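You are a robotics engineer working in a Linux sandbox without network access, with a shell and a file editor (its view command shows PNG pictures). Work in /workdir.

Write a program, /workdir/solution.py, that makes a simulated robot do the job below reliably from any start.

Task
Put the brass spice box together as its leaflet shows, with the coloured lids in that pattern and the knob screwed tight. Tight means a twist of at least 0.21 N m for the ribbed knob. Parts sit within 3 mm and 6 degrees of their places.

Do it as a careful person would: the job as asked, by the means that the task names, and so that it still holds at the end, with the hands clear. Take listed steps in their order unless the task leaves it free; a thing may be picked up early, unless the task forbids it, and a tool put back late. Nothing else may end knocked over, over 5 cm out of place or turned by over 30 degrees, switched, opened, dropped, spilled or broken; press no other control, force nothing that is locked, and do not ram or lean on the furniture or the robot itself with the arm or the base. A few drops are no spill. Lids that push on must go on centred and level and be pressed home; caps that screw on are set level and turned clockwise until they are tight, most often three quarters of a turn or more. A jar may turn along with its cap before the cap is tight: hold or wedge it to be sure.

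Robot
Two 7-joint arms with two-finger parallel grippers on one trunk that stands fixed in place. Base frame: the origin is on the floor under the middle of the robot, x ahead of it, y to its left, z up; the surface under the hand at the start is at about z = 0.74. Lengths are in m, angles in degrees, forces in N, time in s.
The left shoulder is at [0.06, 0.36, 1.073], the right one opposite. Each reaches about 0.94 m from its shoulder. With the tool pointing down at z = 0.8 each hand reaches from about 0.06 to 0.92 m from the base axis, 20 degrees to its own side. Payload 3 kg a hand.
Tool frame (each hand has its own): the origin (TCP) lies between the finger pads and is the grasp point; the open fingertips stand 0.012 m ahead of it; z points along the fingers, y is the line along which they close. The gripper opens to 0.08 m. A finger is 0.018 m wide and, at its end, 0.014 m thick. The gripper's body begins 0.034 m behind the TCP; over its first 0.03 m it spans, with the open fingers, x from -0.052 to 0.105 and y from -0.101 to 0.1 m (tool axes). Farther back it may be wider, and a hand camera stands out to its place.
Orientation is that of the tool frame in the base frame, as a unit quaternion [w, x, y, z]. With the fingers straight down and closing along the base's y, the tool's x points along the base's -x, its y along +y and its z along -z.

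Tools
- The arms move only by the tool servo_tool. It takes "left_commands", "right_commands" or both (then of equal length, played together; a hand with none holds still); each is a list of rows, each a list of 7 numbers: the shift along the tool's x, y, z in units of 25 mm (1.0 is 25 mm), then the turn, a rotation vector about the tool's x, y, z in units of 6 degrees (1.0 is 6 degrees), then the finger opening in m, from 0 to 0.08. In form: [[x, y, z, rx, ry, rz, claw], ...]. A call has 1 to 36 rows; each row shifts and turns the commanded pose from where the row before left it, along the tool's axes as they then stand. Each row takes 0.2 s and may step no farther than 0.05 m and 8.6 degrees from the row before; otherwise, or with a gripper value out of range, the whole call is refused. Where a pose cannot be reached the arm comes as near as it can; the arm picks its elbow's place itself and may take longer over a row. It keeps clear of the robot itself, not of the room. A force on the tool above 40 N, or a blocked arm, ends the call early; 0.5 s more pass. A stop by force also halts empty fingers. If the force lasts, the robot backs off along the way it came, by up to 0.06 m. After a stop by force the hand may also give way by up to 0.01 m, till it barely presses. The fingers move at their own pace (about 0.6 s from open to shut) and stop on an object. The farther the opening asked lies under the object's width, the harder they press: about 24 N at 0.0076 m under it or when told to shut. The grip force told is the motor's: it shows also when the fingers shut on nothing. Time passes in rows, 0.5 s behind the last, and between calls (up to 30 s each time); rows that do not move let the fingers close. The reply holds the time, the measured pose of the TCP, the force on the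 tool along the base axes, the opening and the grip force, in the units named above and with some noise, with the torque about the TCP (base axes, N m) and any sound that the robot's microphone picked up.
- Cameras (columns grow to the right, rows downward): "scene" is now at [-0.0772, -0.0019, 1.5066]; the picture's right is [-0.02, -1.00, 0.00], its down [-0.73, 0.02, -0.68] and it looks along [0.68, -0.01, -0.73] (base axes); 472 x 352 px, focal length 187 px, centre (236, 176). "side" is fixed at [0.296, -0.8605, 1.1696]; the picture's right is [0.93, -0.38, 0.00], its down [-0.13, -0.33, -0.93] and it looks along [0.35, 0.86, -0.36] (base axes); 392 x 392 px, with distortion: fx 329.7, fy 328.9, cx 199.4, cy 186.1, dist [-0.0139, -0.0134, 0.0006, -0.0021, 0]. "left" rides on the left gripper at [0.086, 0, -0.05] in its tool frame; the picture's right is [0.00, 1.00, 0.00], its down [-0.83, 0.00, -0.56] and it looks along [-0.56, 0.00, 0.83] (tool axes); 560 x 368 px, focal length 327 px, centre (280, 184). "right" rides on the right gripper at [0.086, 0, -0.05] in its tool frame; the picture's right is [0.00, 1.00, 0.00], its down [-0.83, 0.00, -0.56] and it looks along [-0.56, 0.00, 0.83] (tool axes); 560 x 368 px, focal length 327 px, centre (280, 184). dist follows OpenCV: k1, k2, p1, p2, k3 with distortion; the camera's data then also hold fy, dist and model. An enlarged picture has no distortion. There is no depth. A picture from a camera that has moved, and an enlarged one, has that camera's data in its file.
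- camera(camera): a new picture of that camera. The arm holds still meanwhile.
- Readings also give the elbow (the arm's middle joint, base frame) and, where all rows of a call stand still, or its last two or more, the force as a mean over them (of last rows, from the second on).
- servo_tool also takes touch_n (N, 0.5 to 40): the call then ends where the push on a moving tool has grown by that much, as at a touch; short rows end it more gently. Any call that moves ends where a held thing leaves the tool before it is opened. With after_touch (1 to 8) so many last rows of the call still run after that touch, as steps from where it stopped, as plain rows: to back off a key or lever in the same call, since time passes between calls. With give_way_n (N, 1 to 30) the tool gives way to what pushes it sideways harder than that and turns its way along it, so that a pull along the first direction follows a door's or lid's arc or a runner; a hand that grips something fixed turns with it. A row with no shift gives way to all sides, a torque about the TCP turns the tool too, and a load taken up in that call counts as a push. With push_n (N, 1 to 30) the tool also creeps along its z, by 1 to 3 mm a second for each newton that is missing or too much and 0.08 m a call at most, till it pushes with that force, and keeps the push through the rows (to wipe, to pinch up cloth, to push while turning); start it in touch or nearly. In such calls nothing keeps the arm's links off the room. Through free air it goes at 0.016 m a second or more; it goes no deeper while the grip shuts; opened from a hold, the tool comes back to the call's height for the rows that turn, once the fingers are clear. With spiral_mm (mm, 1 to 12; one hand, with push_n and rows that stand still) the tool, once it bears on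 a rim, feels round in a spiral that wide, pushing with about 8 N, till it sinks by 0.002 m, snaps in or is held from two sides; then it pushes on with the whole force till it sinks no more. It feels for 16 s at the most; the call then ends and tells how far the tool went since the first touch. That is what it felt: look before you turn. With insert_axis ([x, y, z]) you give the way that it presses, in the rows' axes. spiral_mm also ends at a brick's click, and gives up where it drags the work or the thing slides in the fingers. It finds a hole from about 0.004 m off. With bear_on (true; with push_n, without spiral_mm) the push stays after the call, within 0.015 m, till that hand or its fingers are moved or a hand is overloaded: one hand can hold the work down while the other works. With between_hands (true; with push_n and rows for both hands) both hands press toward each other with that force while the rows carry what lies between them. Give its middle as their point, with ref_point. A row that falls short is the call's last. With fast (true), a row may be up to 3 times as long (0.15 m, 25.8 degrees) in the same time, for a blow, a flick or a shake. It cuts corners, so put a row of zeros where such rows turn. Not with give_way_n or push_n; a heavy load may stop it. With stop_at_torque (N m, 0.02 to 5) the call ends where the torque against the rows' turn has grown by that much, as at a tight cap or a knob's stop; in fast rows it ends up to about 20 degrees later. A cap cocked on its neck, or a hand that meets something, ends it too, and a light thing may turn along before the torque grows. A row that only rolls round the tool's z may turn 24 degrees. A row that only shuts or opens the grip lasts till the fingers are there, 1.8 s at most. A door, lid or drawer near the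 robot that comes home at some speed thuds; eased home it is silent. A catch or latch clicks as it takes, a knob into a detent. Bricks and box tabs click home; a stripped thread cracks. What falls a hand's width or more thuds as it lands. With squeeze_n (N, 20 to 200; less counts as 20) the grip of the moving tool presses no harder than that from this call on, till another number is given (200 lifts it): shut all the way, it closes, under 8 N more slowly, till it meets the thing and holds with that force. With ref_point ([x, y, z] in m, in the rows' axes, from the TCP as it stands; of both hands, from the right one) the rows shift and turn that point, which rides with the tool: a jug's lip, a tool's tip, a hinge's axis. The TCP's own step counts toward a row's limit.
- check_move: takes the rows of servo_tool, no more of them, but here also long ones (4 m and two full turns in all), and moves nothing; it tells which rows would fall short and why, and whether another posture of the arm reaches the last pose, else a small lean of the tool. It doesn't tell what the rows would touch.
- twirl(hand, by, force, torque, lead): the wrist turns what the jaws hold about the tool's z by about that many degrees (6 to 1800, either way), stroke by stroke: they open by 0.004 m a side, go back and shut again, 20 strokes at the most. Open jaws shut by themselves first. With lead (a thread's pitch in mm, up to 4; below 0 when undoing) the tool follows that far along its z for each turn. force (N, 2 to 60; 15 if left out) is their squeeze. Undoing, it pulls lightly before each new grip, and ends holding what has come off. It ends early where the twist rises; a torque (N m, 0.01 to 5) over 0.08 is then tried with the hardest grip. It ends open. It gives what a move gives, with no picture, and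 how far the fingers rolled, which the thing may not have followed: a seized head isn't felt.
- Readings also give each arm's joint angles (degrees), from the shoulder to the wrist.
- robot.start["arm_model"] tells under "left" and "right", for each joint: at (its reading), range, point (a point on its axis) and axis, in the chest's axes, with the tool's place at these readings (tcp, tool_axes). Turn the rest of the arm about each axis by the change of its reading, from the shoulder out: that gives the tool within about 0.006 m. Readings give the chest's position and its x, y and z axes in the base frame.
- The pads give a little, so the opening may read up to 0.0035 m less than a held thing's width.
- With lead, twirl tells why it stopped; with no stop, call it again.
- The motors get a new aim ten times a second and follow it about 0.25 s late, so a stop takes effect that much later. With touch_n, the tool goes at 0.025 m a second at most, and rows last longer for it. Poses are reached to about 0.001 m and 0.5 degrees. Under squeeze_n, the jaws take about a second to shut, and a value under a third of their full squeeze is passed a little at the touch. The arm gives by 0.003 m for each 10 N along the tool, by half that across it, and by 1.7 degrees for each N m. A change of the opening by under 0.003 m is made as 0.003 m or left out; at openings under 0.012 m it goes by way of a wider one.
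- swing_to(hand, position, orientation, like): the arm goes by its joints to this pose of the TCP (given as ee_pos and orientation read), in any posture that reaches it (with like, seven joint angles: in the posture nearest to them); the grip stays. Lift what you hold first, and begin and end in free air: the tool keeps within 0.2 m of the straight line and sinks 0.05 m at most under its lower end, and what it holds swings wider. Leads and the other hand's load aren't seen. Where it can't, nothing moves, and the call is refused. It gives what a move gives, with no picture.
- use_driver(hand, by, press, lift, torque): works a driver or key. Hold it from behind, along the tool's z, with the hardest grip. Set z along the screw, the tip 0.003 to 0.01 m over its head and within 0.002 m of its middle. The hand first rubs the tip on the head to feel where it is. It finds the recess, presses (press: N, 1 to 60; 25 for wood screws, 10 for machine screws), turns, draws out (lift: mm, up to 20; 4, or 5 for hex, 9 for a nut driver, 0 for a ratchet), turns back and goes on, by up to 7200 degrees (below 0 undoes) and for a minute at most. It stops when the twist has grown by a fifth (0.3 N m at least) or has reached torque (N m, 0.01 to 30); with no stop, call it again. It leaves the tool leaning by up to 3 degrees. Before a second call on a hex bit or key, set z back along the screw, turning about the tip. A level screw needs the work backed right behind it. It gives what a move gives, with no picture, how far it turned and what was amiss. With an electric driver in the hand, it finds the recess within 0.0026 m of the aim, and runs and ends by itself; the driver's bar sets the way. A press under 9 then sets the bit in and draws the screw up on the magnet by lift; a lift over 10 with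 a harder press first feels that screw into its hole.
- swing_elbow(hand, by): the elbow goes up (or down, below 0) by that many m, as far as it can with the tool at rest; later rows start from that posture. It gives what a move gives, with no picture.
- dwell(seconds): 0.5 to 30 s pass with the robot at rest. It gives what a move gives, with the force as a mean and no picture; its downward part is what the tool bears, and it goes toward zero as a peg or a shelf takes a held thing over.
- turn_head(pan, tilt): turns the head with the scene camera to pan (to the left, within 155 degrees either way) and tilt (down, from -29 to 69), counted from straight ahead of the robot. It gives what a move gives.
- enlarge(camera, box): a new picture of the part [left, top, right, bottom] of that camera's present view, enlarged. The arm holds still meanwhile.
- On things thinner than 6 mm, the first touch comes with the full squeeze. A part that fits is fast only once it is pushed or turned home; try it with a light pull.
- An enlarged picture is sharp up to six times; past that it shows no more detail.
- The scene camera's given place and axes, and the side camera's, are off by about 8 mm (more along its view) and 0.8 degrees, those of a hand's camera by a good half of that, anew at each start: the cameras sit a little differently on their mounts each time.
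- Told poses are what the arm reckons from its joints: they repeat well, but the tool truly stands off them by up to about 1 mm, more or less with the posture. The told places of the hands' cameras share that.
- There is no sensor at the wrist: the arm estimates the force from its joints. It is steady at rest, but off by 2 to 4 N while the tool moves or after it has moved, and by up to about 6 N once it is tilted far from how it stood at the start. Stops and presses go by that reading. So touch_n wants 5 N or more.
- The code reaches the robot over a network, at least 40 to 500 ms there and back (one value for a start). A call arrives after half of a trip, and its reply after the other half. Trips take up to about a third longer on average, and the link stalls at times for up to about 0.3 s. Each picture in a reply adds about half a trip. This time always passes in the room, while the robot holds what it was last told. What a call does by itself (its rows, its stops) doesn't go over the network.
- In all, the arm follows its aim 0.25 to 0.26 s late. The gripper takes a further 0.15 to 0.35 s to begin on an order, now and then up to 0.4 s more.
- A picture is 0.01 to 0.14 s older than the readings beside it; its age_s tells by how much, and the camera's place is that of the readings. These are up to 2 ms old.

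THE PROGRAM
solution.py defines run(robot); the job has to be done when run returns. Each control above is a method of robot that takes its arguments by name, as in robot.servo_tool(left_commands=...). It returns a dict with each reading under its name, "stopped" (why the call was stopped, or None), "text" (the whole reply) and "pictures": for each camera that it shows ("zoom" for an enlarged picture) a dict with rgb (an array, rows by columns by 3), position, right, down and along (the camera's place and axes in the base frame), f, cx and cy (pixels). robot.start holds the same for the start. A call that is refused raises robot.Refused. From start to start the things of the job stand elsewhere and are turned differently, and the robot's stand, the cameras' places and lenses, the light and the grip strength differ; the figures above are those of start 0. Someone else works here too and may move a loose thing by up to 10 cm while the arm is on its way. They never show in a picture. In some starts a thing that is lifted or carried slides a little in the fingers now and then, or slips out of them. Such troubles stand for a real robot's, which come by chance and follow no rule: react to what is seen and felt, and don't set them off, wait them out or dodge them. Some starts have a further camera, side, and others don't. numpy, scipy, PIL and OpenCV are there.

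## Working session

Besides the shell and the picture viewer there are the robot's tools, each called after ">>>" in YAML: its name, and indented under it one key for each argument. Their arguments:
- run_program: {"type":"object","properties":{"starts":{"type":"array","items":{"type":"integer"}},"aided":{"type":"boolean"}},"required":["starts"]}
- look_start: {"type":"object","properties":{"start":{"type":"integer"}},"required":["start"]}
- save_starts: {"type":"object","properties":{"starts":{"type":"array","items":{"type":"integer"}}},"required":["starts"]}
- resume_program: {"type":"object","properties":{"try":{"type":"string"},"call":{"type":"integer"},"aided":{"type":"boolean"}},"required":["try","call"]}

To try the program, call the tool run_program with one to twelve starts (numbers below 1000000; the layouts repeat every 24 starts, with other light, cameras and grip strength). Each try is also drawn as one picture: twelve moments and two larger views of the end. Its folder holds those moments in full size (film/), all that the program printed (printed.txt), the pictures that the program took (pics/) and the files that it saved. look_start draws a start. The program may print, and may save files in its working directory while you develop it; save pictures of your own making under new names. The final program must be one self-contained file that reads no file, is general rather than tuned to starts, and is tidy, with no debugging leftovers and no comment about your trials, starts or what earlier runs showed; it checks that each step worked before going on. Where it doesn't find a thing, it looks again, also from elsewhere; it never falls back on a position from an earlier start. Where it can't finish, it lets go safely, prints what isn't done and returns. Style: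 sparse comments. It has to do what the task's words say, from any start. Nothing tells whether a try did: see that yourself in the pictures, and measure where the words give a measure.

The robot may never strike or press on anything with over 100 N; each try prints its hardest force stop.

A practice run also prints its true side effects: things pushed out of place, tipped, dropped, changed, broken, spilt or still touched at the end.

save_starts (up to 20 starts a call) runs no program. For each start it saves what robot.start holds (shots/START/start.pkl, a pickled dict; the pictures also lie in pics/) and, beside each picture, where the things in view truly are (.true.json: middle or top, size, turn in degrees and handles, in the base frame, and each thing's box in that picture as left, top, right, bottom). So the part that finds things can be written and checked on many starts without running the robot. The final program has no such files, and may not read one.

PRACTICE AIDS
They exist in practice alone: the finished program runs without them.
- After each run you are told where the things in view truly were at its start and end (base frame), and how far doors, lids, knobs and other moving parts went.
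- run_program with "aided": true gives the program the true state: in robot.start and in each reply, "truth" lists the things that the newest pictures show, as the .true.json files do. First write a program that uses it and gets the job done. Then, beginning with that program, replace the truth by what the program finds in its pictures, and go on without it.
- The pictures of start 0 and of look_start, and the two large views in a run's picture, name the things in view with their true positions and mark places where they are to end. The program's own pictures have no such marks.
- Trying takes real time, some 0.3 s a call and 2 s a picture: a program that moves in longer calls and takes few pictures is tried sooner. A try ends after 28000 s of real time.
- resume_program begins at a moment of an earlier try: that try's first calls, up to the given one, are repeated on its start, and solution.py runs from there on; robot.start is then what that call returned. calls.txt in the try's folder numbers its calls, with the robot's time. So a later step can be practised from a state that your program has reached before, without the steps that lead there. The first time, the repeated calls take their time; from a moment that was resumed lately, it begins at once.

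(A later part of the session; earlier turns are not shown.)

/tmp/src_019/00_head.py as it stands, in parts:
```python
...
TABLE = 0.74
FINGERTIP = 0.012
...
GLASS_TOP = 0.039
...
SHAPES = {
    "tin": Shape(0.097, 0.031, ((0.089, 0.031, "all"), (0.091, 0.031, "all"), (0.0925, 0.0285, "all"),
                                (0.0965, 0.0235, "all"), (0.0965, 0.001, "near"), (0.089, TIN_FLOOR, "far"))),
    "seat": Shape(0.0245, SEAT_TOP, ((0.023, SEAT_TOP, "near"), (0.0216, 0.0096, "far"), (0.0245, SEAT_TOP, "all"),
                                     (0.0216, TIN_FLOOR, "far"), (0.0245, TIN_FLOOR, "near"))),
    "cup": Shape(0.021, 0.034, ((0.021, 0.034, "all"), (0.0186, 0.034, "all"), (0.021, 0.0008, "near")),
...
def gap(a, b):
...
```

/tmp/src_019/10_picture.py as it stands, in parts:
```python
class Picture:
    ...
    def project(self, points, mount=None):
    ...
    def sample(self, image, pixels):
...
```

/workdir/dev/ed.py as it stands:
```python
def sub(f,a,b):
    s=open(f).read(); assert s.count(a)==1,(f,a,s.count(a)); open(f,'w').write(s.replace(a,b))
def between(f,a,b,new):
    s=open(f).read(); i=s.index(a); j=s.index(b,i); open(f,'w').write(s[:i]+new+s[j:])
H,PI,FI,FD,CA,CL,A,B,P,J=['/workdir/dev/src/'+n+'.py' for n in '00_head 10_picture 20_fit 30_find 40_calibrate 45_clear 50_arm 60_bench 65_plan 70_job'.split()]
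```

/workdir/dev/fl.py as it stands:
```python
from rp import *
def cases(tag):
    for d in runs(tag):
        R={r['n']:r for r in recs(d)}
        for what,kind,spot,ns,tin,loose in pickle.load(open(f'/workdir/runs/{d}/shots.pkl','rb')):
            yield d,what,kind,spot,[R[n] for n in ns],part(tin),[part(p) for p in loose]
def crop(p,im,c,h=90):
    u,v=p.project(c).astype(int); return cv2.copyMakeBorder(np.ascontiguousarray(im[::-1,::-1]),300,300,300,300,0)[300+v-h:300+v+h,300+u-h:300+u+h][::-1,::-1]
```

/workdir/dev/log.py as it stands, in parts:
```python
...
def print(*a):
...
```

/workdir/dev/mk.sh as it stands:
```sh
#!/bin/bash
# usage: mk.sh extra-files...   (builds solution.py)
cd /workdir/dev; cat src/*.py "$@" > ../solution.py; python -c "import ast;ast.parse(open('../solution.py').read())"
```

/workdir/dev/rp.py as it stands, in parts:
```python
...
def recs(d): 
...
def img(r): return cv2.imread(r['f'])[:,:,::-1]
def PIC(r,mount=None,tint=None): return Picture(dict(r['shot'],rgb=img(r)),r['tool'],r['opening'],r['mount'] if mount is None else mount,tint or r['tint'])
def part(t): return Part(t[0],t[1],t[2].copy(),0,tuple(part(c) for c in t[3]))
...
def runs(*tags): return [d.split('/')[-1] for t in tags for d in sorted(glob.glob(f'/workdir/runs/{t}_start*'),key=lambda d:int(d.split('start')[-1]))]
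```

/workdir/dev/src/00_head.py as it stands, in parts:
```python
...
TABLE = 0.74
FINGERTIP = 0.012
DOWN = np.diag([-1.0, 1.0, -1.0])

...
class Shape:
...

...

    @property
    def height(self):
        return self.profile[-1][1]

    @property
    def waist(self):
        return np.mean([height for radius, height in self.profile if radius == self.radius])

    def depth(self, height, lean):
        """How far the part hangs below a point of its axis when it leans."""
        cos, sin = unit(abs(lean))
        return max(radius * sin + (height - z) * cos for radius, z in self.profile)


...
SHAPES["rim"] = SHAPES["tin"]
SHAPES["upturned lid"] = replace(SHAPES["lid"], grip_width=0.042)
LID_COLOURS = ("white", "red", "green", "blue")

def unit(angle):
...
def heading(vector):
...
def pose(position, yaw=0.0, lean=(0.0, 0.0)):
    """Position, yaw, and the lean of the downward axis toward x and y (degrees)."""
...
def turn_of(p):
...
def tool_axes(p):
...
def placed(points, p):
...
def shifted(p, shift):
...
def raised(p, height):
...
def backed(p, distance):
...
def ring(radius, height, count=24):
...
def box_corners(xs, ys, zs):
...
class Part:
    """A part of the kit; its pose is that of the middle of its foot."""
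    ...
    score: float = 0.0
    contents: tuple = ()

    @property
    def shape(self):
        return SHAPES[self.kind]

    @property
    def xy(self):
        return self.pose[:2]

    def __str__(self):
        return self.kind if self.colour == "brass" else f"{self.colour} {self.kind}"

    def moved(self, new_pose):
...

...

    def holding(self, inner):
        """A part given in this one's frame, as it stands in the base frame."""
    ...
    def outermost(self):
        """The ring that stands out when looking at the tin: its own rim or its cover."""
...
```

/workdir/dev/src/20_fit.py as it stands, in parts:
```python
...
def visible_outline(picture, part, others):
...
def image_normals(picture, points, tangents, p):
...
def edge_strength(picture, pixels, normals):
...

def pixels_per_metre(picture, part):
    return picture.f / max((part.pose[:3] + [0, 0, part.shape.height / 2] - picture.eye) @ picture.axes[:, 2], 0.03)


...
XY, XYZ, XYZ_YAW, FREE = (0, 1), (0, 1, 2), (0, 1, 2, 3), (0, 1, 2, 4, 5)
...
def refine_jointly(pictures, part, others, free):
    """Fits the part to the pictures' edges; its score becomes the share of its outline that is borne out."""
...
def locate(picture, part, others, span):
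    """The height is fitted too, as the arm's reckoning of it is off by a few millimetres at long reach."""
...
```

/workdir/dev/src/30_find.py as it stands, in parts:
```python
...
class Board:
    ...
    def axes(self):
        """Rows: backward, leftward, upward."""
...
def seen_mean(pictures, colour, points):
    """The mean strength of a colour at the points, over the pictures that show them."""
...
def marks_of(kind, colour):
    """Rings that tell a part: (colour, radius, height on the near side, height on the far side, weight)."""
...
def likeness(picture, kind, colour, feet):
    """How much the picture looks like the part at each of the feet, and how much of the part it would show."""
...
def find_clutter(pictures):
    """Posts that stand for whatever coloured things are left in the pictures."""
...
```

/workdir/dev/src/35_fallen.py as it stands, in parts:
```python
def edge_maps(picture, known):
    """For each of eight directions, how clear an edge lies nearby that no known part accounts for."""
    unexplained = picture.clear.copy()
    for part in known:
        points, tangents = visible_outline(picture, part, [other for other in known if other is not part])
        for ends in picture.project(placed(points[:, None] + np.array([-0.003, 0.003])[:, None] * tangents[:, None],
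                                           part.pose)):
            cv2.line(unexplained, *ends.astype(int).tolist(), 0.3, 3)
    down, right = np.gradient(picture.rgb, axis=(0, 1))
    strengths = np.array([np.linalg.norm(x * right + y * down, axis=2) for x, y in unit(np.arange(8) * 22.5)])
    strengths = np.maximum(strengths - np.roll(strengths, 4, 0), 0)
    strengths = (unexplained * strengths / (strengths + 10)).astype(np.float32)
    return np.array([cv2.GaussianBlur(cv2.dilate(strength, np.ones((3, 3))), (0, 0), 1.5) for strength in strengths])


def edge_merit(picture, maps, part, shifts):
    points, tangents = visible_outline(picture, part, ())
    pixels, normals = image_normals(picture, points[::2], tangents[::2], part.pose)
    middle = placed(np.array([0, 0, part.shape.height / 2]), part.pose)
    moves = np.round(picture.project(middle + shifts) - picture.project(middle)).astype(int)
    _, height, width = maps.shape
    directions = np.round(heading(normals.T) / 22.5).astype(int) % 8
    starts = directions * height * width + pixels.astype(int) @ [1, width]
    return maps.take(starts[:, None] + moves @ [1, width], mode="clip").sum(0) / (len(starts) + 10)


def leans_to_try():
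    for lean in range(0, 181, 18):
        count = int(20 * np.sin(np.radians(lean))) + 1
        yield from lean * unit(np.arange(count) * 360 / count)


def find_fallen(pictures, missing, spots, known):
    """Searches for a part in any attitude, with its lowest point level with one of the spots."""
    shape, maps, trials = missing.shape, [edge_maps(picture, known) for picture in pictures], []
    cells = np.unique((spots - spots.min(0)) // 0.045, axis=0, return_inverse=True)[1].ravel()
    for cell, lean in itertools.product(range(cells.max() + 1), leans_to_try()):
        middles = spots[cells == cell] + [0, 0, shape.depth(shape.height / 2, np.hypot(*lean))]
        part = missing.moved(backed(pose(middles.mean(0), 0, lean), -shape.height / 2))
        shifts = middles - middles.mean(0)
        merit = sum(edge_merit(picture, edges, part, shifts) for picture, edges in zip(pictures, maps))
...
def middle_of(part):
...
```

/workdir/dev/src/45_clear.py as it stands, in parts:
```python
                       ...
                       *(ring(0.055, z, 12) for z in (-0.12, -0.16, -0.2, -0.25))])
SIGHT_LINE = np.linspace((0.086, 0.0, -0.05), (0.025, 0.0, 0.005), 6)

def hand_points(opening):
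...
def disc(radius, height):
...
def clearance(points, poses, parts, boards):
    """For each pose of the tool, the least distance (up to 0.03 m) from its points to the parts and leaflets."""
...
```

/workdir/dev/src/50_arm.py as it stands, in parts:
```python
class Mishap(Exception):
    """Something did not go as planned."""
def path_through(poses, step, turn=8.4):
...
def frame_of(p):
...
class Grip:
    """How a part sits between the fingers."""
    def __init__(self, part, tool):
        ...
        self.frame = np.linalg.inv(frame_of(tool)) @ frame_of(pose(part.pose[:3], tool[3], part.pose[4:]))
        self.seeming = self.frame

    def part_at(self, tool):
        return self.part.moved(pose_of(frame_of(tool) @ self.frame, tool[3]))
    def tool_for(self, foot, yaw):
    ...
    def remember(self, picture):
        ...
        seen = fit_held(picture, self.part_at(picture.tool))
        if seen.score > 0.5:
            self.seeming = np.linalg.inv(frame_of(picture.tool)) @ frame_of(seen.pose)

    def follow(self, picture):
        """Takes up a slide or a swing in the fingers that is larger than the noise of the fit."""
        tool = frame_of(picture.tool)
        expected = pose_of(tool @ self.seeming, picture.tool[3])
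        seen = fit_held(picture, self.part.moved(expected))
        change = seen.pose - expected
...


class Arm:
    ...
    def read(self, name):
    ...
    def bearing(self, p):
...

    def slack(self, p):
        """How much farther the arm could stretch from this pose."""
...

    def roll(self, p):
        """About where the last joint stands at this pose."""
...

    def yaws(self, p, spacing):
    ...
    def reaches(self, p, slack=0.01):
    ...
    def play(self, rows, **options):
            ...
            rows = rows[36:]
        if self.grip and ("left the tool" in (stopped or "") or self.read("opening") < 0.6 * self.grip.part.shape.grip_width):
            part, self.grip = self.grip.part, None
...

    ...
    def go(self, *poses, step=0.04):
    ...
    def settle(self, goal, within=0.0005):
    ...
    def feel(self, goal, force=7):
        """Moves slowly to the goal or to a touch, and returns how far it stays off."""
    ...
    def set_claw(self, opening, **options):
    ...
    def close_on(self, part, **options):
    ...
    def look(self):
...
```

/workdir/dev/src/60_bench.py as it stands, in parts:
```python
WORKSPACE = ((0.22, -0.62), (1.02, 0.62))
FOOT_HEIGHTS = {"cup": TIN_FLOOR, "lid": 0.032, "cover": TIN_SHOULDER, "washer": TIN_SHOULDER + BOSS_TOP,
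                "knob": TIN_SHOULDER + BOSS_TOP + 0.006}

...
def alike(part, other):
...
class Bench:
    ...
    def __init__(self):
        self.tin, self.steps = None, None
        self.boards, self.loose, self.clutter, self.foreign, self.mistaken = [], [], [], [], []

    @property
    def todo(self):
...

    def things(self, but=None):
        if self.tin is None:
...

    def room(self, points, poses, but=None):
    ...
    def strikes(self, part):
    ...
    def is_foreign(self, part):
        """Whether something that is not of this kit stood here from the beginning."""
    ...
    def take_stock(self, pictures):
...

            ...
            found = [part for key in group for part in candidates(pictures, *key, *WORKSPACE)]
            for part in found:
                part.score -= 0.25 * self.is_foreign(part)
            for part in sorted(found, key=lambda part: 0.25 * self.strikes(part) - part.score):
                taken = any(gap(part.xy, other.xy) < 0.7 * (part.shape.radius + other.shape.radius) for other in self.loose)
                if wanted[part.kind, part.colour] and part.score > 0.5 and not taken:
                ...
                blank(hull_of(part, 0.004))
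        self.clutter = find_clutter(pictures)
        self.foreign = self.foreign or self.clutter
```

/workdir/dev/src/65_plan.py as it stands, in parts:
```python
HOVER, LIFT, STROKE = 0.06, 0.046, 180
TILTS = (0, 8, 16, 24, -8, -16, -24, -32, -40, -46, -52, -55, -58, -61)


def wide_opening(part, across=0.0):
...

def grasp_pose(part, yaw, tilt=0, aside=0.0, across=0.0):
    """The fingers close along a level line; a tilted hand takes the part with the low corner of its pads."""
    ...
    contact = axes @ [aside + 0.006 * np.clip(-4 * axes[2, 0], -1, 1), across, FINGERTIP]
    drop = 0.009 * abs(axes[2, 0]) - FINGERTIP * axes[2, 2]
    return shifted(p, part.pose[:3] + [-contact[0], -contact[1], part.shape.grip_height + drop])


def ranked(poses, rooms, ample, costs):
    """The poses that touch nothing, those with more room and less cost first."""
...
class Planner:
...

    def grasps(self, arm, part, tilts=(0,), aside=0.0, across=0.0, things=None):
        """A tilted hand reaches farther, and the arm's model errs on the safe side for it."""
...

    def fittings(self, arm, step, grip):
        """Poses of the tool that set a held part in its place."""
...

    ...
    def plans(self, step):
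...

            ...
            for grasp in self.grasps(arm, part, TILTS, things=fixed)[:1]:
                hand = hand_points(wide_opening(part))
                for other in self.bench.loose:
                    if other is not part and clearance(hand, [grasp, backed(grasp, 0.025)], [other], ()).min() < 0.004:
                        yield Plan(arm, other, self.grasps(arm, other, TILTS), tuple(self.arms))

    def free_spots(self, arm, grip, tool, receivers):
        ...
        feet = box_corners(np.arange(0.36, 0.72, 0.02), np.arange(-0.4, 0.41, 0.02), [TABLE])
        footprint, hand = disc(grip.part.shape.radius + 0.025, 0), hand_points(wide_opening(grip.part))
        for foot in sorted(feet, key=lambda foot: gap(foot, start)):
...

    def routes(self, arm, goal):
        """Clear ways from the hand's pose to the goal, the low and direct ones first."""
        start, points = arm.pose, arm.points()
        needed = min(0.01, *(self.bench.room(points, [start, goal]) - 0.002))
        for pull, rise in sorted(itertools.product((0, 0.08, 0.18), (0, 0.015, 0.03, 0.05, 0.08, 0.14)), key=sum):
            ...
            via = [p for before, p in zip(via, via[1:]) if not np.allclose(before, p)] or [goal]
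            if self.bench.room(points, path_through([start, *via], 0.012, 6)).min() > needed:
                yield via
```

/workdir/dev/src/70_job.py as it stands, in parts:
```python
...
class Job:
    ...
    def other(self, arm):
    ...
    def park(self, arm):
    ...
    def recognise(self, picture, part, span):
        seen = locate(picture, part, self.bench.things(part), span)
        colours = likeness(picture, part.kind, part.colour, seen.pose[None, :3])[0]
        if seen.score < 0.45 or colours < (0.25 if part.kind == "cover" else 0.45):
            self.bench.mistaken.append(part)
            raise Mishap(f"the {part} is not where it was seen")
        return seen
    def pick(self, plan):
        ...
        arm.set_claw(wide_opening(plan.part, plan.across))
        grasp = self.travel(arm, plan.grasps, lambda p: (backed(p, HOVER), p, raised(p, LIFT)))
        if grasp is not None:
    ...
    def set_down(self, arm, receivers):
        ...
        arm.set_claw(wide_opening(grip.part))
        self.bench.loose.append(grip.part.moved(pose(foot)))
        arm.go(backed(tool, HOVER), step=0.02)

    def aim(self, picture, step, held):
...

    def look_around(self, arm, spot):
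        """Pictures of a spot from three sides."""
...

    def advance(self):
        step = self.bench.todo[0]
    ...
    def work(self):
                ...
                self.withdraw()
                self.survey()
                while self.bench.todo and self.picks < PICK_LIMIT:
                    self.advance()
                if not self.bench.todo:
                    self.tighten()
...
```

```bash
cd /workdir/dev; cat util.py | head -40; cat > t_x.py <<'E'
from fl import *
ims=[]
for d,what,kind,spot,rs,tin,loose in cases('021'):
    if kind!='cup' or len(rs)<3: continue
    T=[t for t in rs[-1]['truth'] if 'spice cup' in t['name'] and 'lid' not in t['name'] and t['tilt']>3]
    print(d,what,[(t['tilt'],t['centre']) for t in T])
    if not T: continue
    t=min(T,key=lambda t:gap(t['centre'],spot))
    for r in rs:
        p=PIC(r); ims.append(cv2.resize(crop(p,img(r)[::-1,::-1],np.array(t['centre']),65),(230,230),interpolation=cv2.INTER_CUBIC))
for d in ('020_start26','020_start30','020_start40'):
    r=[r for r in recs(d) if r['fits'] and r['fits'][0][0][0]=='cup'][0]; p=PIC(r)
    ims.append(cv2.resize(crop(p,img(r)[::-1,::-1],middle_of(part(r['fits'][0][4])),75),(230,230),interpolation=cv2.INTER_CUBIC))
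save('cups',grid(ims,6))
E
python t_x.py
```

```text
import pickle, numpy as np, cv2, json
def load(s): return pickle.load(open(f'/workdir/shots/{s}/start.pkl','rb'))
def truth(s):
    seen={}
    for c in load(s)['pictures']:
        for t in json.load(open(f'/workdir/shots/{s}/pics/000_{c}.true.json'))['things']:
            seen[(t['name'],tuple(t['centre']))]=t
    return list(seen.values())
def proj(p,X):
    d=np.asarray(X,float)-p['position']; z=d@p['along']
    return np.stack([p['cx']+p['f']*(d@p['right'])/z,p['cy']+p['f']*(d@p['down'])/z],-1)
def ray(p,u,v):
    return p['along']+(u-p['cx'])/p['f']*p['right']+(v-p['cy'])/p['f']*p['down']
def onz(p,u,v,z):
    r=ray(p,u,v); return p['position']+r*(z-p['position'][2])/r[2]
def ortho(p,z,x0,x1,y0,y1,res):
    xs=np.arange(x1,x0,-res); ys=np.arange(y1,y0,-res)
    X=np.stack([*np.meshgrid(xs,ys,indexing='ij'),np.full((len(xs),len(ys)),z)],-1)
    uv=proj(p,X).astype(np.float32)-0.5
    return cv2.remap(p['rgb'],uv[...,0],uv[...,1],cv2.INTER_CUBIC)
def save(n,im): cv2.imwrite(f'/workdir/view/{n}.png',np.ascontiguousarray(im[:,:,::-1]))
def grid(ims,n):
    h=max(i.shape[0] for i in ims); w=max(i.shape[1] for i in ims)
    ims=[np.pad(i,((0,h-i.shape[0]),(0,w-i.shape[1]),(0,0))) for i in ims]
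    while len(ims)%n: ims.append(np.zeros_like(ims[0]))
    return np.vstack([np.hstack(ims[i:i+n]) for i in range(0,len(ims),n)])
import glob
SETS={int(d.split('start')[-1]):d for d in sorted(glob.glob('/workdir/runs/00[67]_start*'))}
def pic(s,n): return pickle.load(open(f'{SETS[s]}/{n}.pkl','rb'))
021_start2 table [(180, [0.578, -0.081, 0.757])]
021_start2 tin [(108, [0.538, 0.1, 0.771]), (180, [0.578, -0.081, 0.757])]
021_start5 tin []
021_start21 table [(180, [0.545, -0.227, 0.757])]
021_start21 tin [(25, [0.455, -0.113, 0.768]), (180, [0.545, -0.226, 0.757])]
```

View /workdir/view/cups.png

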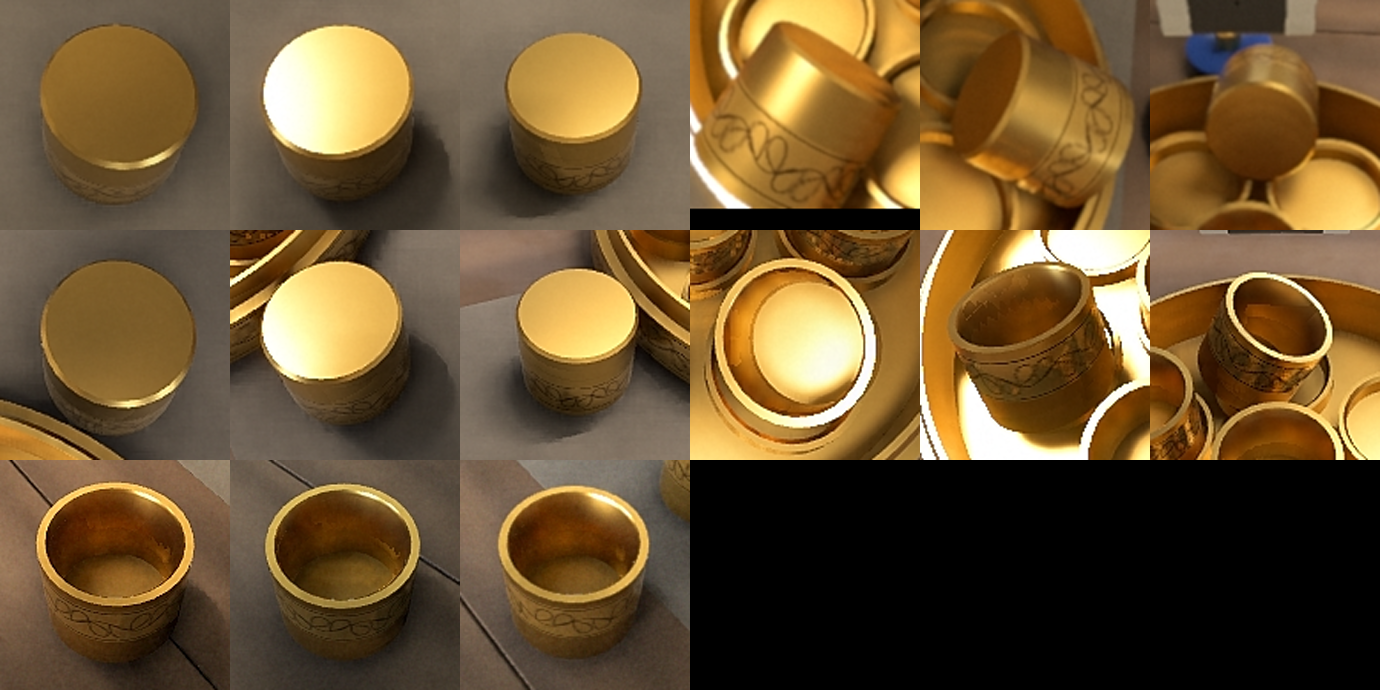

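```bash
cd /workdir/dev; cat > t_x.py <<'E'
from fl import *
def flipped(part):
    lean=np.hypot(*part.pose[4:]); 
    return part.moved(pose(placed(np.array([0,0,part.shape.height]),part.pose),0,(lean-180)*unit(heading(part.pose[4:]))))
SHAPES['band']=replace(SHAPES['cup'],edges=tuple((0.021,z,'near') for z in np.arange(0.019,0.0301,0.001)),walls=())
SHAPES['mouth']=replace(SHAPES['cup'],edges=((0.0182,0.034,'all'),(0.0186,0.034,'all')),walls=())
def det(ps,q,kind,others):
    v=[]
    for p in ps:
        pts,tg=visible_outline(p,replace(q,kind=kind),others)
        if not len(pts): continue
        px,n=image_normals(p,pts,tg,q.pose)
        v+=list(edge_strength(p,px,n)/(p.sample(p.rgb,px).sum(1)+60))
    return (np.mean(np.minimum(v,0.1))*100 if v else -1),len(v)
def rep(ps,q,o): return ' | '.join('%.1f(%d) %.1f(%d)'%(*det(ps,q,k,o),*det(ps,flipped(q),k,o)) for k in('band','mouth'))
for d,what,kind,spot,rs,tin,loose in cases('021'):
    if kind!='cup' or len(rs)<3: continue
    T=[t for t in rs[-1]['truth'] if 'spice cup' in t['name'] and 'lid' not in t['name'] and t['tilt']>3]
    if not T: continue
    t=min(T,key=lambda t:gap(t['centre'],spot)); ps=[PIC(r) for r in rs]
    known=[replace(tin,contents=())]+[tin.holding(c) for c in tin.contents]
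    line=np.arange(-0.01,0.011,0.002); spots=box_corners(line+t['centre'][0],line+t['centre'][1],TABLE+np.arange(0,0.02,0.003))
    q=find_fallen(ps,Part('cup','brass',pose(spot)),spots,known)
    print(t['tilt'],round(np.hypot(*q.pose[4:])),round(q.score,2),rep(ps,q,known))
    if t['tilt']==180:
        for p in ps:
            q=locate(p,Part('cup','brass',pose([*t['centre'][:2],TABLE])),(),0.005); print('   upright fit',round(q.score,2),rep([p],q,()))
V=[]
for d in runs('019','020'):
    for r in recs(d)[:60]:
        for f in r['fits']:
            if f[0][0]=='cup' and f[5]>0.6 and f[3]!='held' and f[4][2][2]<0.75 and r['opening']>0.05:
                p=PIC(r); q=part(f[4]); o=[part(x) for x in f[1]]
                V.append([det([p],q,'band',o)[0],det([p],flipped(q),'band',o)[0],det([p],q,'mouth',o)[0],det([p],q,'band',o)[1]])
V=np.array(V); print(len(V)); print(np.percentile(np.c_[V,V[:,0]/V[:,1]],[0,2,10,50,100],axis=0).round(2))
E
python t_x.py
```

```text
180 180 0.67 3.5(828) 2.2(708) | -1.0(0) 0.8(261)
   upright fit 0.5 2.1(228) 2.6(264) | 0.9(87) -1.0(0)
   upright fit 0.44 2.3(228) 3.5(276) | 0.9(87) -1.0(0)
   upright fit 0.62 2.2(252) 3.9(288) | 1.8(87) -1.0(0)
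108 109 0.55 3.8(767) 2.4(804) | 4.0(13) 5.5(261)
180 180 0.75 4.7(828) 3.4(720) | -1.0(0) 1.1(261)
   upright fit 0.56 4.3(216) 3.8(264) | 0.5(87) -1.0(0)
   upright fit 0.54 2.7(240) 4.4(288) | 1.4(87) -1.0(0)
   upright fit 0.61 3.3(264) 5.1(288) | 2.9(87) -1.0(0)
25 24 0.78 6.1(612) 5.3(726) | 9.3(261) -1.0(0)
222
[[-1.00e+00 -1.00e+00  6.65e+00  0.00e+00  7.80e-01]
 [ 6.10e-01  1.60e-01  7.28e+00  5.04e+01  8.50e-01]
 [ 3.27e+00  2.60e+00  8.24e+00  2.40e+02  9.40e-01]
 [ 3.83e+00  3.32e+00  9.36e+00  2.40e+02  1.17e+00]
 [ 6.92e+00  7.91e+00  9.93e+00  2.52e+02  1.96e+00]]
```

```bash
cd /workdir/dev; cp -r src /tmp/src_021; cat > p1.py <<'E'
from ed import *
FA='/workdir/dev/src/35_fallen.py'
sub(H,'''SHAPES["upturned lid"] = replace(SHAPES["lid"], grip_width=0.042)
''','''SHAPES["mouth"] = replace(SHAPES["cup"], edges=((0.0182, 0.034, "all"), (0.0186, 0.034, "all")), walls=())
''')
sub(H,'''    def __str__(self):''','''    @property
    def lean(self):
        return np.hypot(*self.pose[4:])

    def on_axis(self, height):
        return placed(np.array([0, 0, height]), self.pose)

    @property
    def middle(self):
        return self.on_axis(self.shape.height / 2)

    def __str__(self):''')
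sub(FI,'''def pixels_per_metre(picture, part):
    return picture.f / max((part.pose[:3] + [0, 0, part.shape.height / 2] - picture.eye) @ picture.axes[:, 2], 0.03)
''','''def pixels_per_metre(picture, part):
    return picture.f / max((part.middle - picture.eye) @ picture.axes[:, 2], 0.03)
''')
open(FA,'w').write('''def edge_maps(picture, known):
    """For each of eight directions, how clear an edge lies nearby that no known part accounts for."""
    unexplained = picture.clear.copy()
    for part in known:
        points, tangents = visible_outline(picture, part, [other for other in known if other is not part])
        strokes = np.stack([points - 0.003 * tangents, points + 0.003 * tangents], 1)
        for ends in picture.project(placed(strokes, part.pose)):
            cv2.line(unexplained, *ends.astype(int).tolist(), 0.3, 3)
    down, right = np.gradient(picture.rgb, axis=(0, 1))
    strengths = np.array([np.linalg.norm(x * right + y * down, axis=2) for x, y in unit(np.arange(8) * 22.5)])
    strengths = np.maximum(strengths - np.roll(strengths, 4, 0), 0)
    strengths = (unexplained * strengths / (strengths + 10)).astype(np.float32)
    return np.array([cv2.GaussianBlur(cv2.dilate(strength, np.ones((3, 3))), (0, 0), 1.5) for strength in strengths])


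def edge_merit(picture, maps, part, shifts):
    points, tangents = visible_outline(picture, part, ())
    stride = max(2, len(points) // 60)
    pixels, normals = image_normals(picture, points[::stride], tangents[::stride], part.pose)
    moves = np.round(picture.project(part.middle + shifts) - picture.project(part.middle)).astype(int)
    _, height, width = maps.shape
    directions = np.round(heading(normals.T) / 22.5).astype(int) % 8
    starts = directions * height * width + pixels.astype(int) @ [1, width]
    return maps.take(starts[:, None] + moves @ [1, width], mode="clip").sum(0) / (len(starts) + 10)


def leans_to_try(part):
    step, most = (5, 25) if part.kind == "cover" else (18, 180)
    for lean in range(0, most + 1, step):
        count = int(360 / step * np.sin(np.radians(lean))) + 1
        yield from lean * unit(np.arange(count) * 360 / count)


def openness(pictures, cup, others=()):
    """Above zero where the pictures show a cup's inner rim, below zero where they show a smooth bottom instead."""
    total = 0.0
    for picture in pictures:
        pixels, normals = image_normals(picture, *visible_outline(picture, replace(cup, kind="mouth"), others), cup.pose)
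        contrast = edge_strength(picture, pixels, normals) / (picture.sample(picture.rgb, pixels).sum(1) + 60)
        total += (np.minimum(contrast, 0.1) - 0.055).sum()
    return total


def find_fallen(pictures, missing, spots, known):
    """Searches for a part in any attitude, with its lowest point level with one of the spots."""
    def credit(part):
        colour, radius, height = marks_of(part.kind, part.colour)[0][:3]
        coloured = seen_mean(pictures, colour, placed(ring(radius, height), part.pose))[0].mean() > 0.35
        apart = all(np.linalg.norm(part.middle - other.middle) > 0.012 for other in known if other.shape.radius < 0.05)
        return part.score * (coloured and apart)

    shape, maps, trials = missing.shape, [edge_maps(picture, known) for picture in pictures], []
    cells = np.unique((spots - spots.min(0)) // 0.045, axis=0, return_inverse=True)[1].ravel()
    for cell, lean in itertools.product(range(cells.max() + 1), leans_to_try(missing)):
        middles = spots[cells == cell] + [0, 0, shape.depth(shape.height / 2, np.hypot(*lean))]
        part = missing.moved(backed(pose(middles.mean(0), 0, lean), -shape.height / 2))
        shifts = middles - middles.mean(0)
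        merit = sum(edge_merit(picture, edges, part, shifts) for picture, edges in zip(pictures, maps))
        trials.append(replace(part, pose=shifted(part.pose, shifts[merit.argmax()]), score=merit.max()))
    trials = sorted(trials, key=credit, reverse=True)[:24]
    for keep in (12, 6, 3, 1):
        trials = sorted((refine_jointly(pictures, part, known, FREE) for part in trials), key=credit, reverse=True)[:keep]
    best = replace(trials[0], score=credit(trials[0]))
    if best.kind == "cup":
        flipped = best.moved(pose(best.on_axis(shape.height), 0, (best.lean - 180) * unit(heading(best.pose[4:]))))
        return max(best, flipped, key=lambda cup: openness(pictures, cup, known))
    return best


def patches_of(pictures, colour, ignored):
    """The places on the table where a patch of the colour stands out the most."""
    spots = box_corners(*(np.arange(low, high, 0.006) for low, high in zip(*WORKSPACE)), [TABLE + 0.008])
    inside, around = (seen_mean(pictures, colour, spots[:, None] + ring(radius, 0, 6))[0].mean(1) for radius in (0.006, 0.035))
    merit = inside - 0.6 * around
    for thing in ignored:
        merit[np.linalg.norm(spots[:, :2] - thing.xy, axis=1) < 0.02] = 0
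    while merit.max() > 0.4:
        near = np.linalg.norm(spots - spots[merit.argmax()], axis=1)
        yield spots[(near < 0.025) & (merit > merit.max() - 0.15)].mean(0)
        merit[near < 0.04] = 0


def spots_around(centre, radius, levels):
    line = np.arange(-radius, radius, 0.0025)
    spots = box_corners(line, line, levels)
    return spots[np.hypot(spots[:, 0], spots[:, 1]) < radius] + [centre[0], centre[1], 0]


''')
sub(B,'WORKSPACE = ((0.22, -0.62), (1.02, 0.62))\n','')
sub(H,'FINGERTIP = 0.012\n','WORKSPACE = ((0.22, -0.62), (1.02, 0.62))\nFINGERTIP = 0.012\n')
sub(CL,'''SIGHT_LINE =''','''FOREARM = np.array([[x, y, 0.05 - 0.4 * abs(x)] for x in np.arange(-0.04, 0.14, 0.02) for y in np.linspace(-0.1, 0.1, 13)])
SIGHT_LINE =''')
between(A,'    def slack(self, p):','    def roll(self, p):','''    def wrist(self, p):
        """The pose of the wrist, which hangs low when the hand is tilted outward."""
        along = tool_axes(p)[:, 2]
        flange = p[:3] - self.FLANGE * along
        outward = np.cross(along, np.cross(flange - self.shoulder, along))
        return pose(flange - self.WRIST_OFFSET * outward / np.linalg.norm(outward), self.bearing(p))

    def slack(self, p):
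        """How much farther the arm could stretch from this pose."""
        return self.STRETCH - np.linalg.norm(self.wrist(p)[:3] - self.shoulder)

''')
E
python p1.py; grep -n "upturned\|middle_of\|is_apart" src/*.py
```

```text
(no output)
```

```bash
cd /workdir/dev; cat > p2.py <<'E'
from ed import *
import re
sub(H,'''    contents: tuple = ()

    @property
    def shape(self):
        return SHAPES[self.kind]
''','''    contents: tuple = ()
    odd_width: float = 0.0

    @property
    def shape(self):
        return SHAPES[self.kind]

    @property
    def grip_width(self):
        return self.odd_width or self.shape.grip_width
''')
sub(H,'''    def __str__(self):''','''    @property
    def lowest(self):
        return self.pose[2] - self.shape.depth(0, self.lean)

    def leaning(self, yaw):
        """The lean in the upright plane with this heading."""
        down = tool_axes(self.pose)[:, 2]
        return heading((-down[2], down[:2] @ unit(yaw)))

    def __str__(self):''')
for f in (A,P):
    s=open(f).read(); open(f,'w').write(s.replace('part.shape.grip_width','part.grip_width'))
sub(A,'''        """Takes up a slide or a swing in the fingers that is larger than the noise of the fit."""
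''','''        """Takes up a slide or a swing in the fingers that is larger than the noise of the fit."""
        if self.seeming is None:
            return
''')
sub(A,'''        self.seeming = self.frame

''','''        self.seeming = None

''')
sub(A,'''        if seen.score > 0.5:
            self.seeming = np.linalg.inv(frame_of(picture.tool)) @ frame_of(seen.pose)
''','''        self.seeming = np.linalg.inv(frame_of(picture.tool)) @ frame_of(seen.pose) if seen.score > 0.5 else self.frame
''')
# bench
sub(B,'''        self.boards, self.loose, self.clutter, self.foreign, self.mistaken = [], [], [], [], []
''','''        self.boards, self.loose, self.clutter, self.foreign, self.mistaken = [], [], [], [], []
        self.overview = []
''')
sub(B,'''    def things(self, but=None):''','''    @property
    def missing(self):
        """One of each sort of part that is neither fitted nor seen to stand on the table."""
        lacking = Counter(map(str, self.todo)) - Counter(map(str, self.loose))
        return list({str(step): step for step in self.todo if str(step) in lacking}.values())

    def things(self, but=None):''')
between(B,'            for part in found:\n','                taken =','''            for part in found:
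                part.score -= 0.4 * self.is_foreign(part) + 0.25 * self.strikes(part)
            for part in sorted(found, key=lambda part: -part.score):
''')
between(B,'        self.clutter = find_clutter','\n\n\n' if False else '        self.foreign = self.foreign or self.clutter\n','')
sub(B,'        self.foreign = self.foreign or self.clutter\n','''        self.overview, self.clutter = pictures, find_clutter(pictures)
        if not self.foreign and not self.missing:
            self.foreign = self.clutter

    def reconsider(self):
        """Gives the things that were ruled out another chance."""
        self.foreign, self.mistaken = [], self.mistaken if self.foreign else []

    def known(self):
        return [replace(part, contents=()) for part in self.things() if part.kind != "post"]

    def hiding_places(self, part):
        """Sets of spots on which a fallen part may lie: on the table, in the tin, or on the cover's glass."""
        for patch in itertools.islice(patches_of(self.overview, part.colour, self.foreign), 3):
            yield spots_around(patch, max(0.025, 1.2 * part.shape.radius), TABLE + np.array([0, 0.005]))
        if self.tin.outermost().kind == "rim":
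            levels = {"cup": (0.004, 0.04), "cover": (0, 0.056)}.get(part.kind, (0.01, 0.046))
            yield spots_around(self.tin.xy, 0.09, TABLE + np.arange(*levels, 0.003))
        for cover in self.things():
            if cover.kind == "cover":
                yield spots_around(cover.xy, 0.09, cover.pose[2] + GLASS_TOP + np.array([0, 0.004, 0.008]))

    def claim(self, part):
        """Counts a part as fitted if it fell right into its place."""
        for step in self.todo:
            in_place = np.abs(part.pose - self.tin.holding(step).pose)[:3].max() < 0.0025 and part.lean < 5
            if in_place and alike(part, step) and step.kind == self.todo[0].kind:
                self.tin.contents += (step,)
                return True
        return False
''')
# planner
sub(P,"-55, -58, -61)\n","-55, -58, -61)\nMOST_FORWARD, MOST_BACKWARD = 28, -50\n")
sub(P,'''def grasp_pose(part''','''def drop(tilt):
    """How far the fingers reach below the TCP."""
    return unit(abs(tilt)) @ (FINGERTIP, 0.009)


def grasp_pose(part''')
sub(P,'''    drop = 0.009 * abs(axes[2, 0]) - FINGERTIP * axes[2, 2]
    return shifted(p, part.pose[:3] + [-contact[0], -contact[1], part.shape.grip_height + drop])
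''','''    return shifted(p, part.pose[:3] + [-contact[0], -contact[1], part.shape.grip_height + drop(tilt)])


def holds_on(part):
    """Ways to hold a fallen part: the width, the height on its axis, and whether the fingers close along the axis."""
    shape = part.shape
    if part.kind in ("lid", "cover") and part.lean < 50:
        yield shape.grip_width, shape.grip_height + 0.004, False
    if part.kind != "cover":
        yield 2 * shape.radius, shape.waist, False
        yield shape.height, shape.height / 2, True


def righted(part, grasp):
    """The part and the tool after the hand has tilted as far as it can to turn the part upright."""
    yaw = grasp[3]
    tilt = np.clip(grasp[4:] @ unit(yaw) - part.leaning(yaw), MOST_BACKWARD, MOST_FORWARD)
    tool = pose(grasp[:3], yaw, tilt * unit(yaw))
    return Grip(part, grasp).part_at(tool), tool
''')
between(P,'    def grasps(self','    def fittings','''    def room(self, arm, points, poses, things):
        """For each pose, how far the hand's points and the forearm stay from the things and the table."""
        wrists = np.array([arm.wrist(p) for p in poses]).reshape(-1, 6)
        return np.min([clearance(points, poses, things, self.bench.boards), wrists[:, 2] - 0.05 - TABLE,
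                       clearance(FOREARM, wrists, things, ())], 0)

    def way_in(self, arm, opening, poses, things):
        hand = hand_points(opening)
        above = [clearance(hand, [backed(p, back) for p in poses], things, self.bench.boards) for back in (0.025, HOVER)]
        return np.min([self.room(arm, hand, poses, things), *above], 0)

    def grasps(self, arm, part, tilts=(0,), aside=0.0, across=0.0, things=None):
        """A tilted hand reaches farther, and the arm's model errs on the safe side for it."""
        poses = [grasp_pose(part, yaw, tilt, aside, across)
                 for tilt in tilts for yaw in arm.yaws(part.pose, 7.5 - abs(tilt) / 12)]
        poses = [p for p in poses if arm.reaches(p, 0.01 - 0.0003 * np.hypot(*p[4:]))]
        things = self.bench.things(part) if things is None else things
        blind = clearance(SIGHT_LINE, poses, things, ()) < 0.003
        costs = [0.12 * np.hypot(*p[4:]) + 0.01 * abs(arm.roll(p) + 30) + 300 * max(0.012 - arm.slack(p), 0) for p in poses]
        return ranked(poses, self.way_in(arm, wide_opening(part, across), poses, things), 0.01, 6 * blind + costs)

    def rightings(self, arm, part, height, endwise, opening):
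        """Grasps on a fallen part; those that can turn it nearest to upright come first."""
        poses, costs, centre = [], [], part.on_axis(height)
        for yaw in arm.yaws(part.pose, 6):
            askew = abs(np.degrees(np.arcsin(abs(turn_of(part.pose)[:2, 2] @ unit(yaw + 90)))) - 90 * endwise)
            for tilt, rise in itertools.product((MOST_FORWARD, 14, 0, -16, -32, -42, MOST_BACKWARD), (0, 0.004, 0.008)):
                z = max(centre[2] + rise, part.lowest + drop(tilt) + 0.002)
                grasp = pose([*centre[:2], z], yaw, tilt * unit(yaw))
                if askew < 14 and arm.reaches(grasp):
                    poses.append(grasp)
                    costs.append(0.15 * righted(part, grasp)[0].lean + 0.03 * abs(tilt) + 0.2 * askew + 400 * rise
                                 + 0.01 * abs(arm.roll(grasp) + 45))
        return ranked(poses, self.way_in(arm, opening, poses, self.bench.things()), 0.007, costs)

''')
sub(P,'''                    if other is not part and clearance(hand, [grasp, backed(grasp, 0.025)], [other], ()).min() < 0.004:
''','''                    if other is not part and self.way_in(arm, wide_opening(part), [grasp], [other]) < 0.004:
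''')
sub(P,'''                hand = hand_points(wide_opening(part))
''','')
between(P,'        footprint, hand = disc','    def routes','''        footprint, things = disc(grip.part.shape.radius + 0.025, 0), self.bench.things()
        for foot in sorted(feet, key=lambda foot: gap(foot, start)):
            wanted = gap(foot, grip.part.xy) > 0.07 and any(gap(foot, other.shoulder) < 0.75 for other in receivers)
            if wanted and self.bench.room(footprint, [pose(foot + [0, 0, 0.004])]) > 0.002:
                poses = (grip.tool_for(foot, tool[3] + turn) for turn in sorted(range(-120, 121, 20), key=abs))
                clear = (p for p in poses if arm.reaches(p) and self.way_in(arm, wide_opening(grip.part), [p], things) > 0.005)
                yield from itertools.islice(clear, 1)

''')
sub(P,'''        start, points = arm.pose, arm.points()
        needed = min(0.01, *(self.bench.room(points, [start, goal]) - 0.002))''','''        start, points, things = arm.pose, arm.points(), self.bench.things()
        needed = min(0.01, *(self.room(arm, points, [start, goal], things) - 0.002))''')
sub(P,"self.bench.room(points, path_through([start, *via], 0.012, 6)).min()","self.room(arm, points, path_through([start, *via], 0.012, 6), things).min()")
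# job
sub(J,'''        colours = likeness(picture, part.kind, part.colour, seen.pose[None, :3])[0]
        if seen.score < 0.45 or colours < (0.25 if part.kind == "cover" else 0.45):
''','''        colours = likeness(picture, part.kind, part.colour, seen.pose[None, :3])[0]
        upside_down = part.kind == "cup" and openness([picture], seen) < 0
        if seen.score < 0.45 or colours < (0.25 if part.kind == "cover" else 0.45) or upside_down:
''')
sub(J,'''        self.bench.loose.append(grip.part.moved(pose(foot)))
''','''        self.bench.loose.append(grip.part.moved(pose(foot)))
        self.bench.mistaken = [other for other in self.bench.mistaken if gap(other.xy, foot) > 0.03]
''')
between(J,'    def look_around','    def advance','''    def look_around(self, arm, spot, distance):
        """Pictures of a spot from three sides."""
        self.park(self.other(arm))
        arm.set_claw(0.0)
        pictures, outward, tilts = [], arm.bearing(spot), np.array([0, 15, 30, 45])
        for turn in (60, -45, -150):
            poses = [pose(spot, outward + arm.sign * turn, tilt * unit(outward)) for tilt in tilts]
            poses = [shifted(p, tool_axes(p) @ [distance / 2 - 0.055, 0, -distance]) for p in poses]
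            rooms = self.bench.room(arm.points(), poses) * [arm.reaches(p) for p in poses]
            if self.travel(arm, ranked(poses, rooms, 0.01, 0.1 * tilts)) is not None:
                pictures.append(arm.look())
        return pictures

    def retrieve(self, missing):
        """Searches for a part that has fallen, and tells whether it could be put right."""
        bench = self.bench
        for spots in bench.hiding_places(missing):
            centre = spots.mean(0) + [0, 0, 0.012]
            arms = sorted(self.arms, key=lambda arm: gap(arm.shoulder, centre))
            pictures = self.look_around(arms[0], centre, 0.28 if missing.kind == "cover" else 0.11)
            part = find_fallen(pictures, missing, spots, bench.known()) if pictures else missing
            if part.score > 0.48:
                part = part.moved(raised(part.pose, max(spots[:, 2].min() - part.lowest, 0)))
                return bench.claim(part) or self.stand_up(part, arms)
        bench.reconsider()
        return False

    def stand_up(self, part, arms):
        clutter = self.bench.clutter
        self.bench.clutter = [post for post in clutter if gap(post.xy, part.middle) > part.shape.radius + 0.025]
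        for (width, height, endwise), margin, arm in itertools.product(holds_on(part), (0.015, 0.006), arms):
            grasps = self.planner.rightings(arm, part, height, endwise, width + margin)
            if grasps:
                self.park(self.other(arm))
                arm.set_claw(width + margin)
                grasp = self.travel(arm, grasps, approach)
                if grasp is not None:
                    self.take_fallen(arm, replace(part, odd_width=width), grasp)
                    self.set_down(arm, self.arms)
                    return True
        self.bench.clutter = clutter
        return False

    def take_fallen(self, arm, part, grasp):
        """Lifts a fallen part. Its grip is reckoned as if the part stood once the hand has turned it."""
        seen = locate(arm.look(), part, self.bench.known(), 0.005)
        if seen.score < 0.3:
            raise Mishap(f"the fallen {part} has moved")
        grasp = shifted(grasp, (seen.pose - part.pose)[:3])
        arm.settle(backed(grasp, 0.035))
        if arm.feel(grasp) > 0.004:
            raise Mishap(f"the fingers met something beside the fallen {part}")
        arm.close_on(part)
        part, tool = righted(seen, arm.pose)
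        lowest = min(part.lowest, tool[2] - drop(np.hypot(*tool[4:])))
        arm.grip = Grip(part.moved(pose([*part.middle[:2], lowest])), tool)
        arm.go(raised(arm.pose, LIFT), step=0.02)

''')
sub(J,"self.travel(arm, plan.grasps, lambda p: (backed(p, HOVER), p, raised(p, LIFT)))","self.travel(arm, plan.grasps, approach)")
sub(P,'''def holds_on(part):''','''def approach(grasp):
    return backed(grasp, HOVER), grasp, raised(grasp, LIFT)


def holds_on(part):''')
sub(J,'''                self.survey()
                while self''','''                self.survey()
                if any(self.retrieve(part) for part in self.bench.missing):
                    continue
                while self''')
E
python p2.py; ./mk.sh log.py; sed -n '/def take_stock/,/def reconsider/p' src/60_bench.py
```

```text
    def take_stock(self, pictures):
        """Finds the parts that still lie on the table."""
        def blank(corners):
            for picture in pictures:
                picture.blank(corners)

        for corners in [board.corners(0.002) for board in self.boards] + [hull_of(self.tin, 0.002)]:
            blank(corners)
        wanted = Counter((step.kind, step.colour) for step in self.todo)
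        self.loose = []
        for group in ([key for key in wanted if key[0] == "cover"], [key for key in wanted if key[0] != "cover"]):
            found = [part for key in group for part in candidates(pictures, *key, *WORKSPACE)]
            for part in found:
                part.score -= 0.4 * self.is_foreign(part) + 0.25 * self.strikes(part)
            for part in sorted(found, key=lambda part: -part.score):
                taken = any(gap(part.xy, other.xy) < 0.7 * (part.shape.radius + other.shape.radius) for other in self.loose)
                if wanted[part.kind, part.colour] and part.score > 0.5 and not taken:
                    wanted[part.kind, part.colour] -= 1
                    self.loose.append(part)
            for part in self.loose:
                blank(hull_of(part, 0.004))
        self.overview, self.clutter = pictures, find_clutter(pictures)
        if not self.foreign and not self.missing:
            self.foreign = self.clutter

    def reconsider(self):
```

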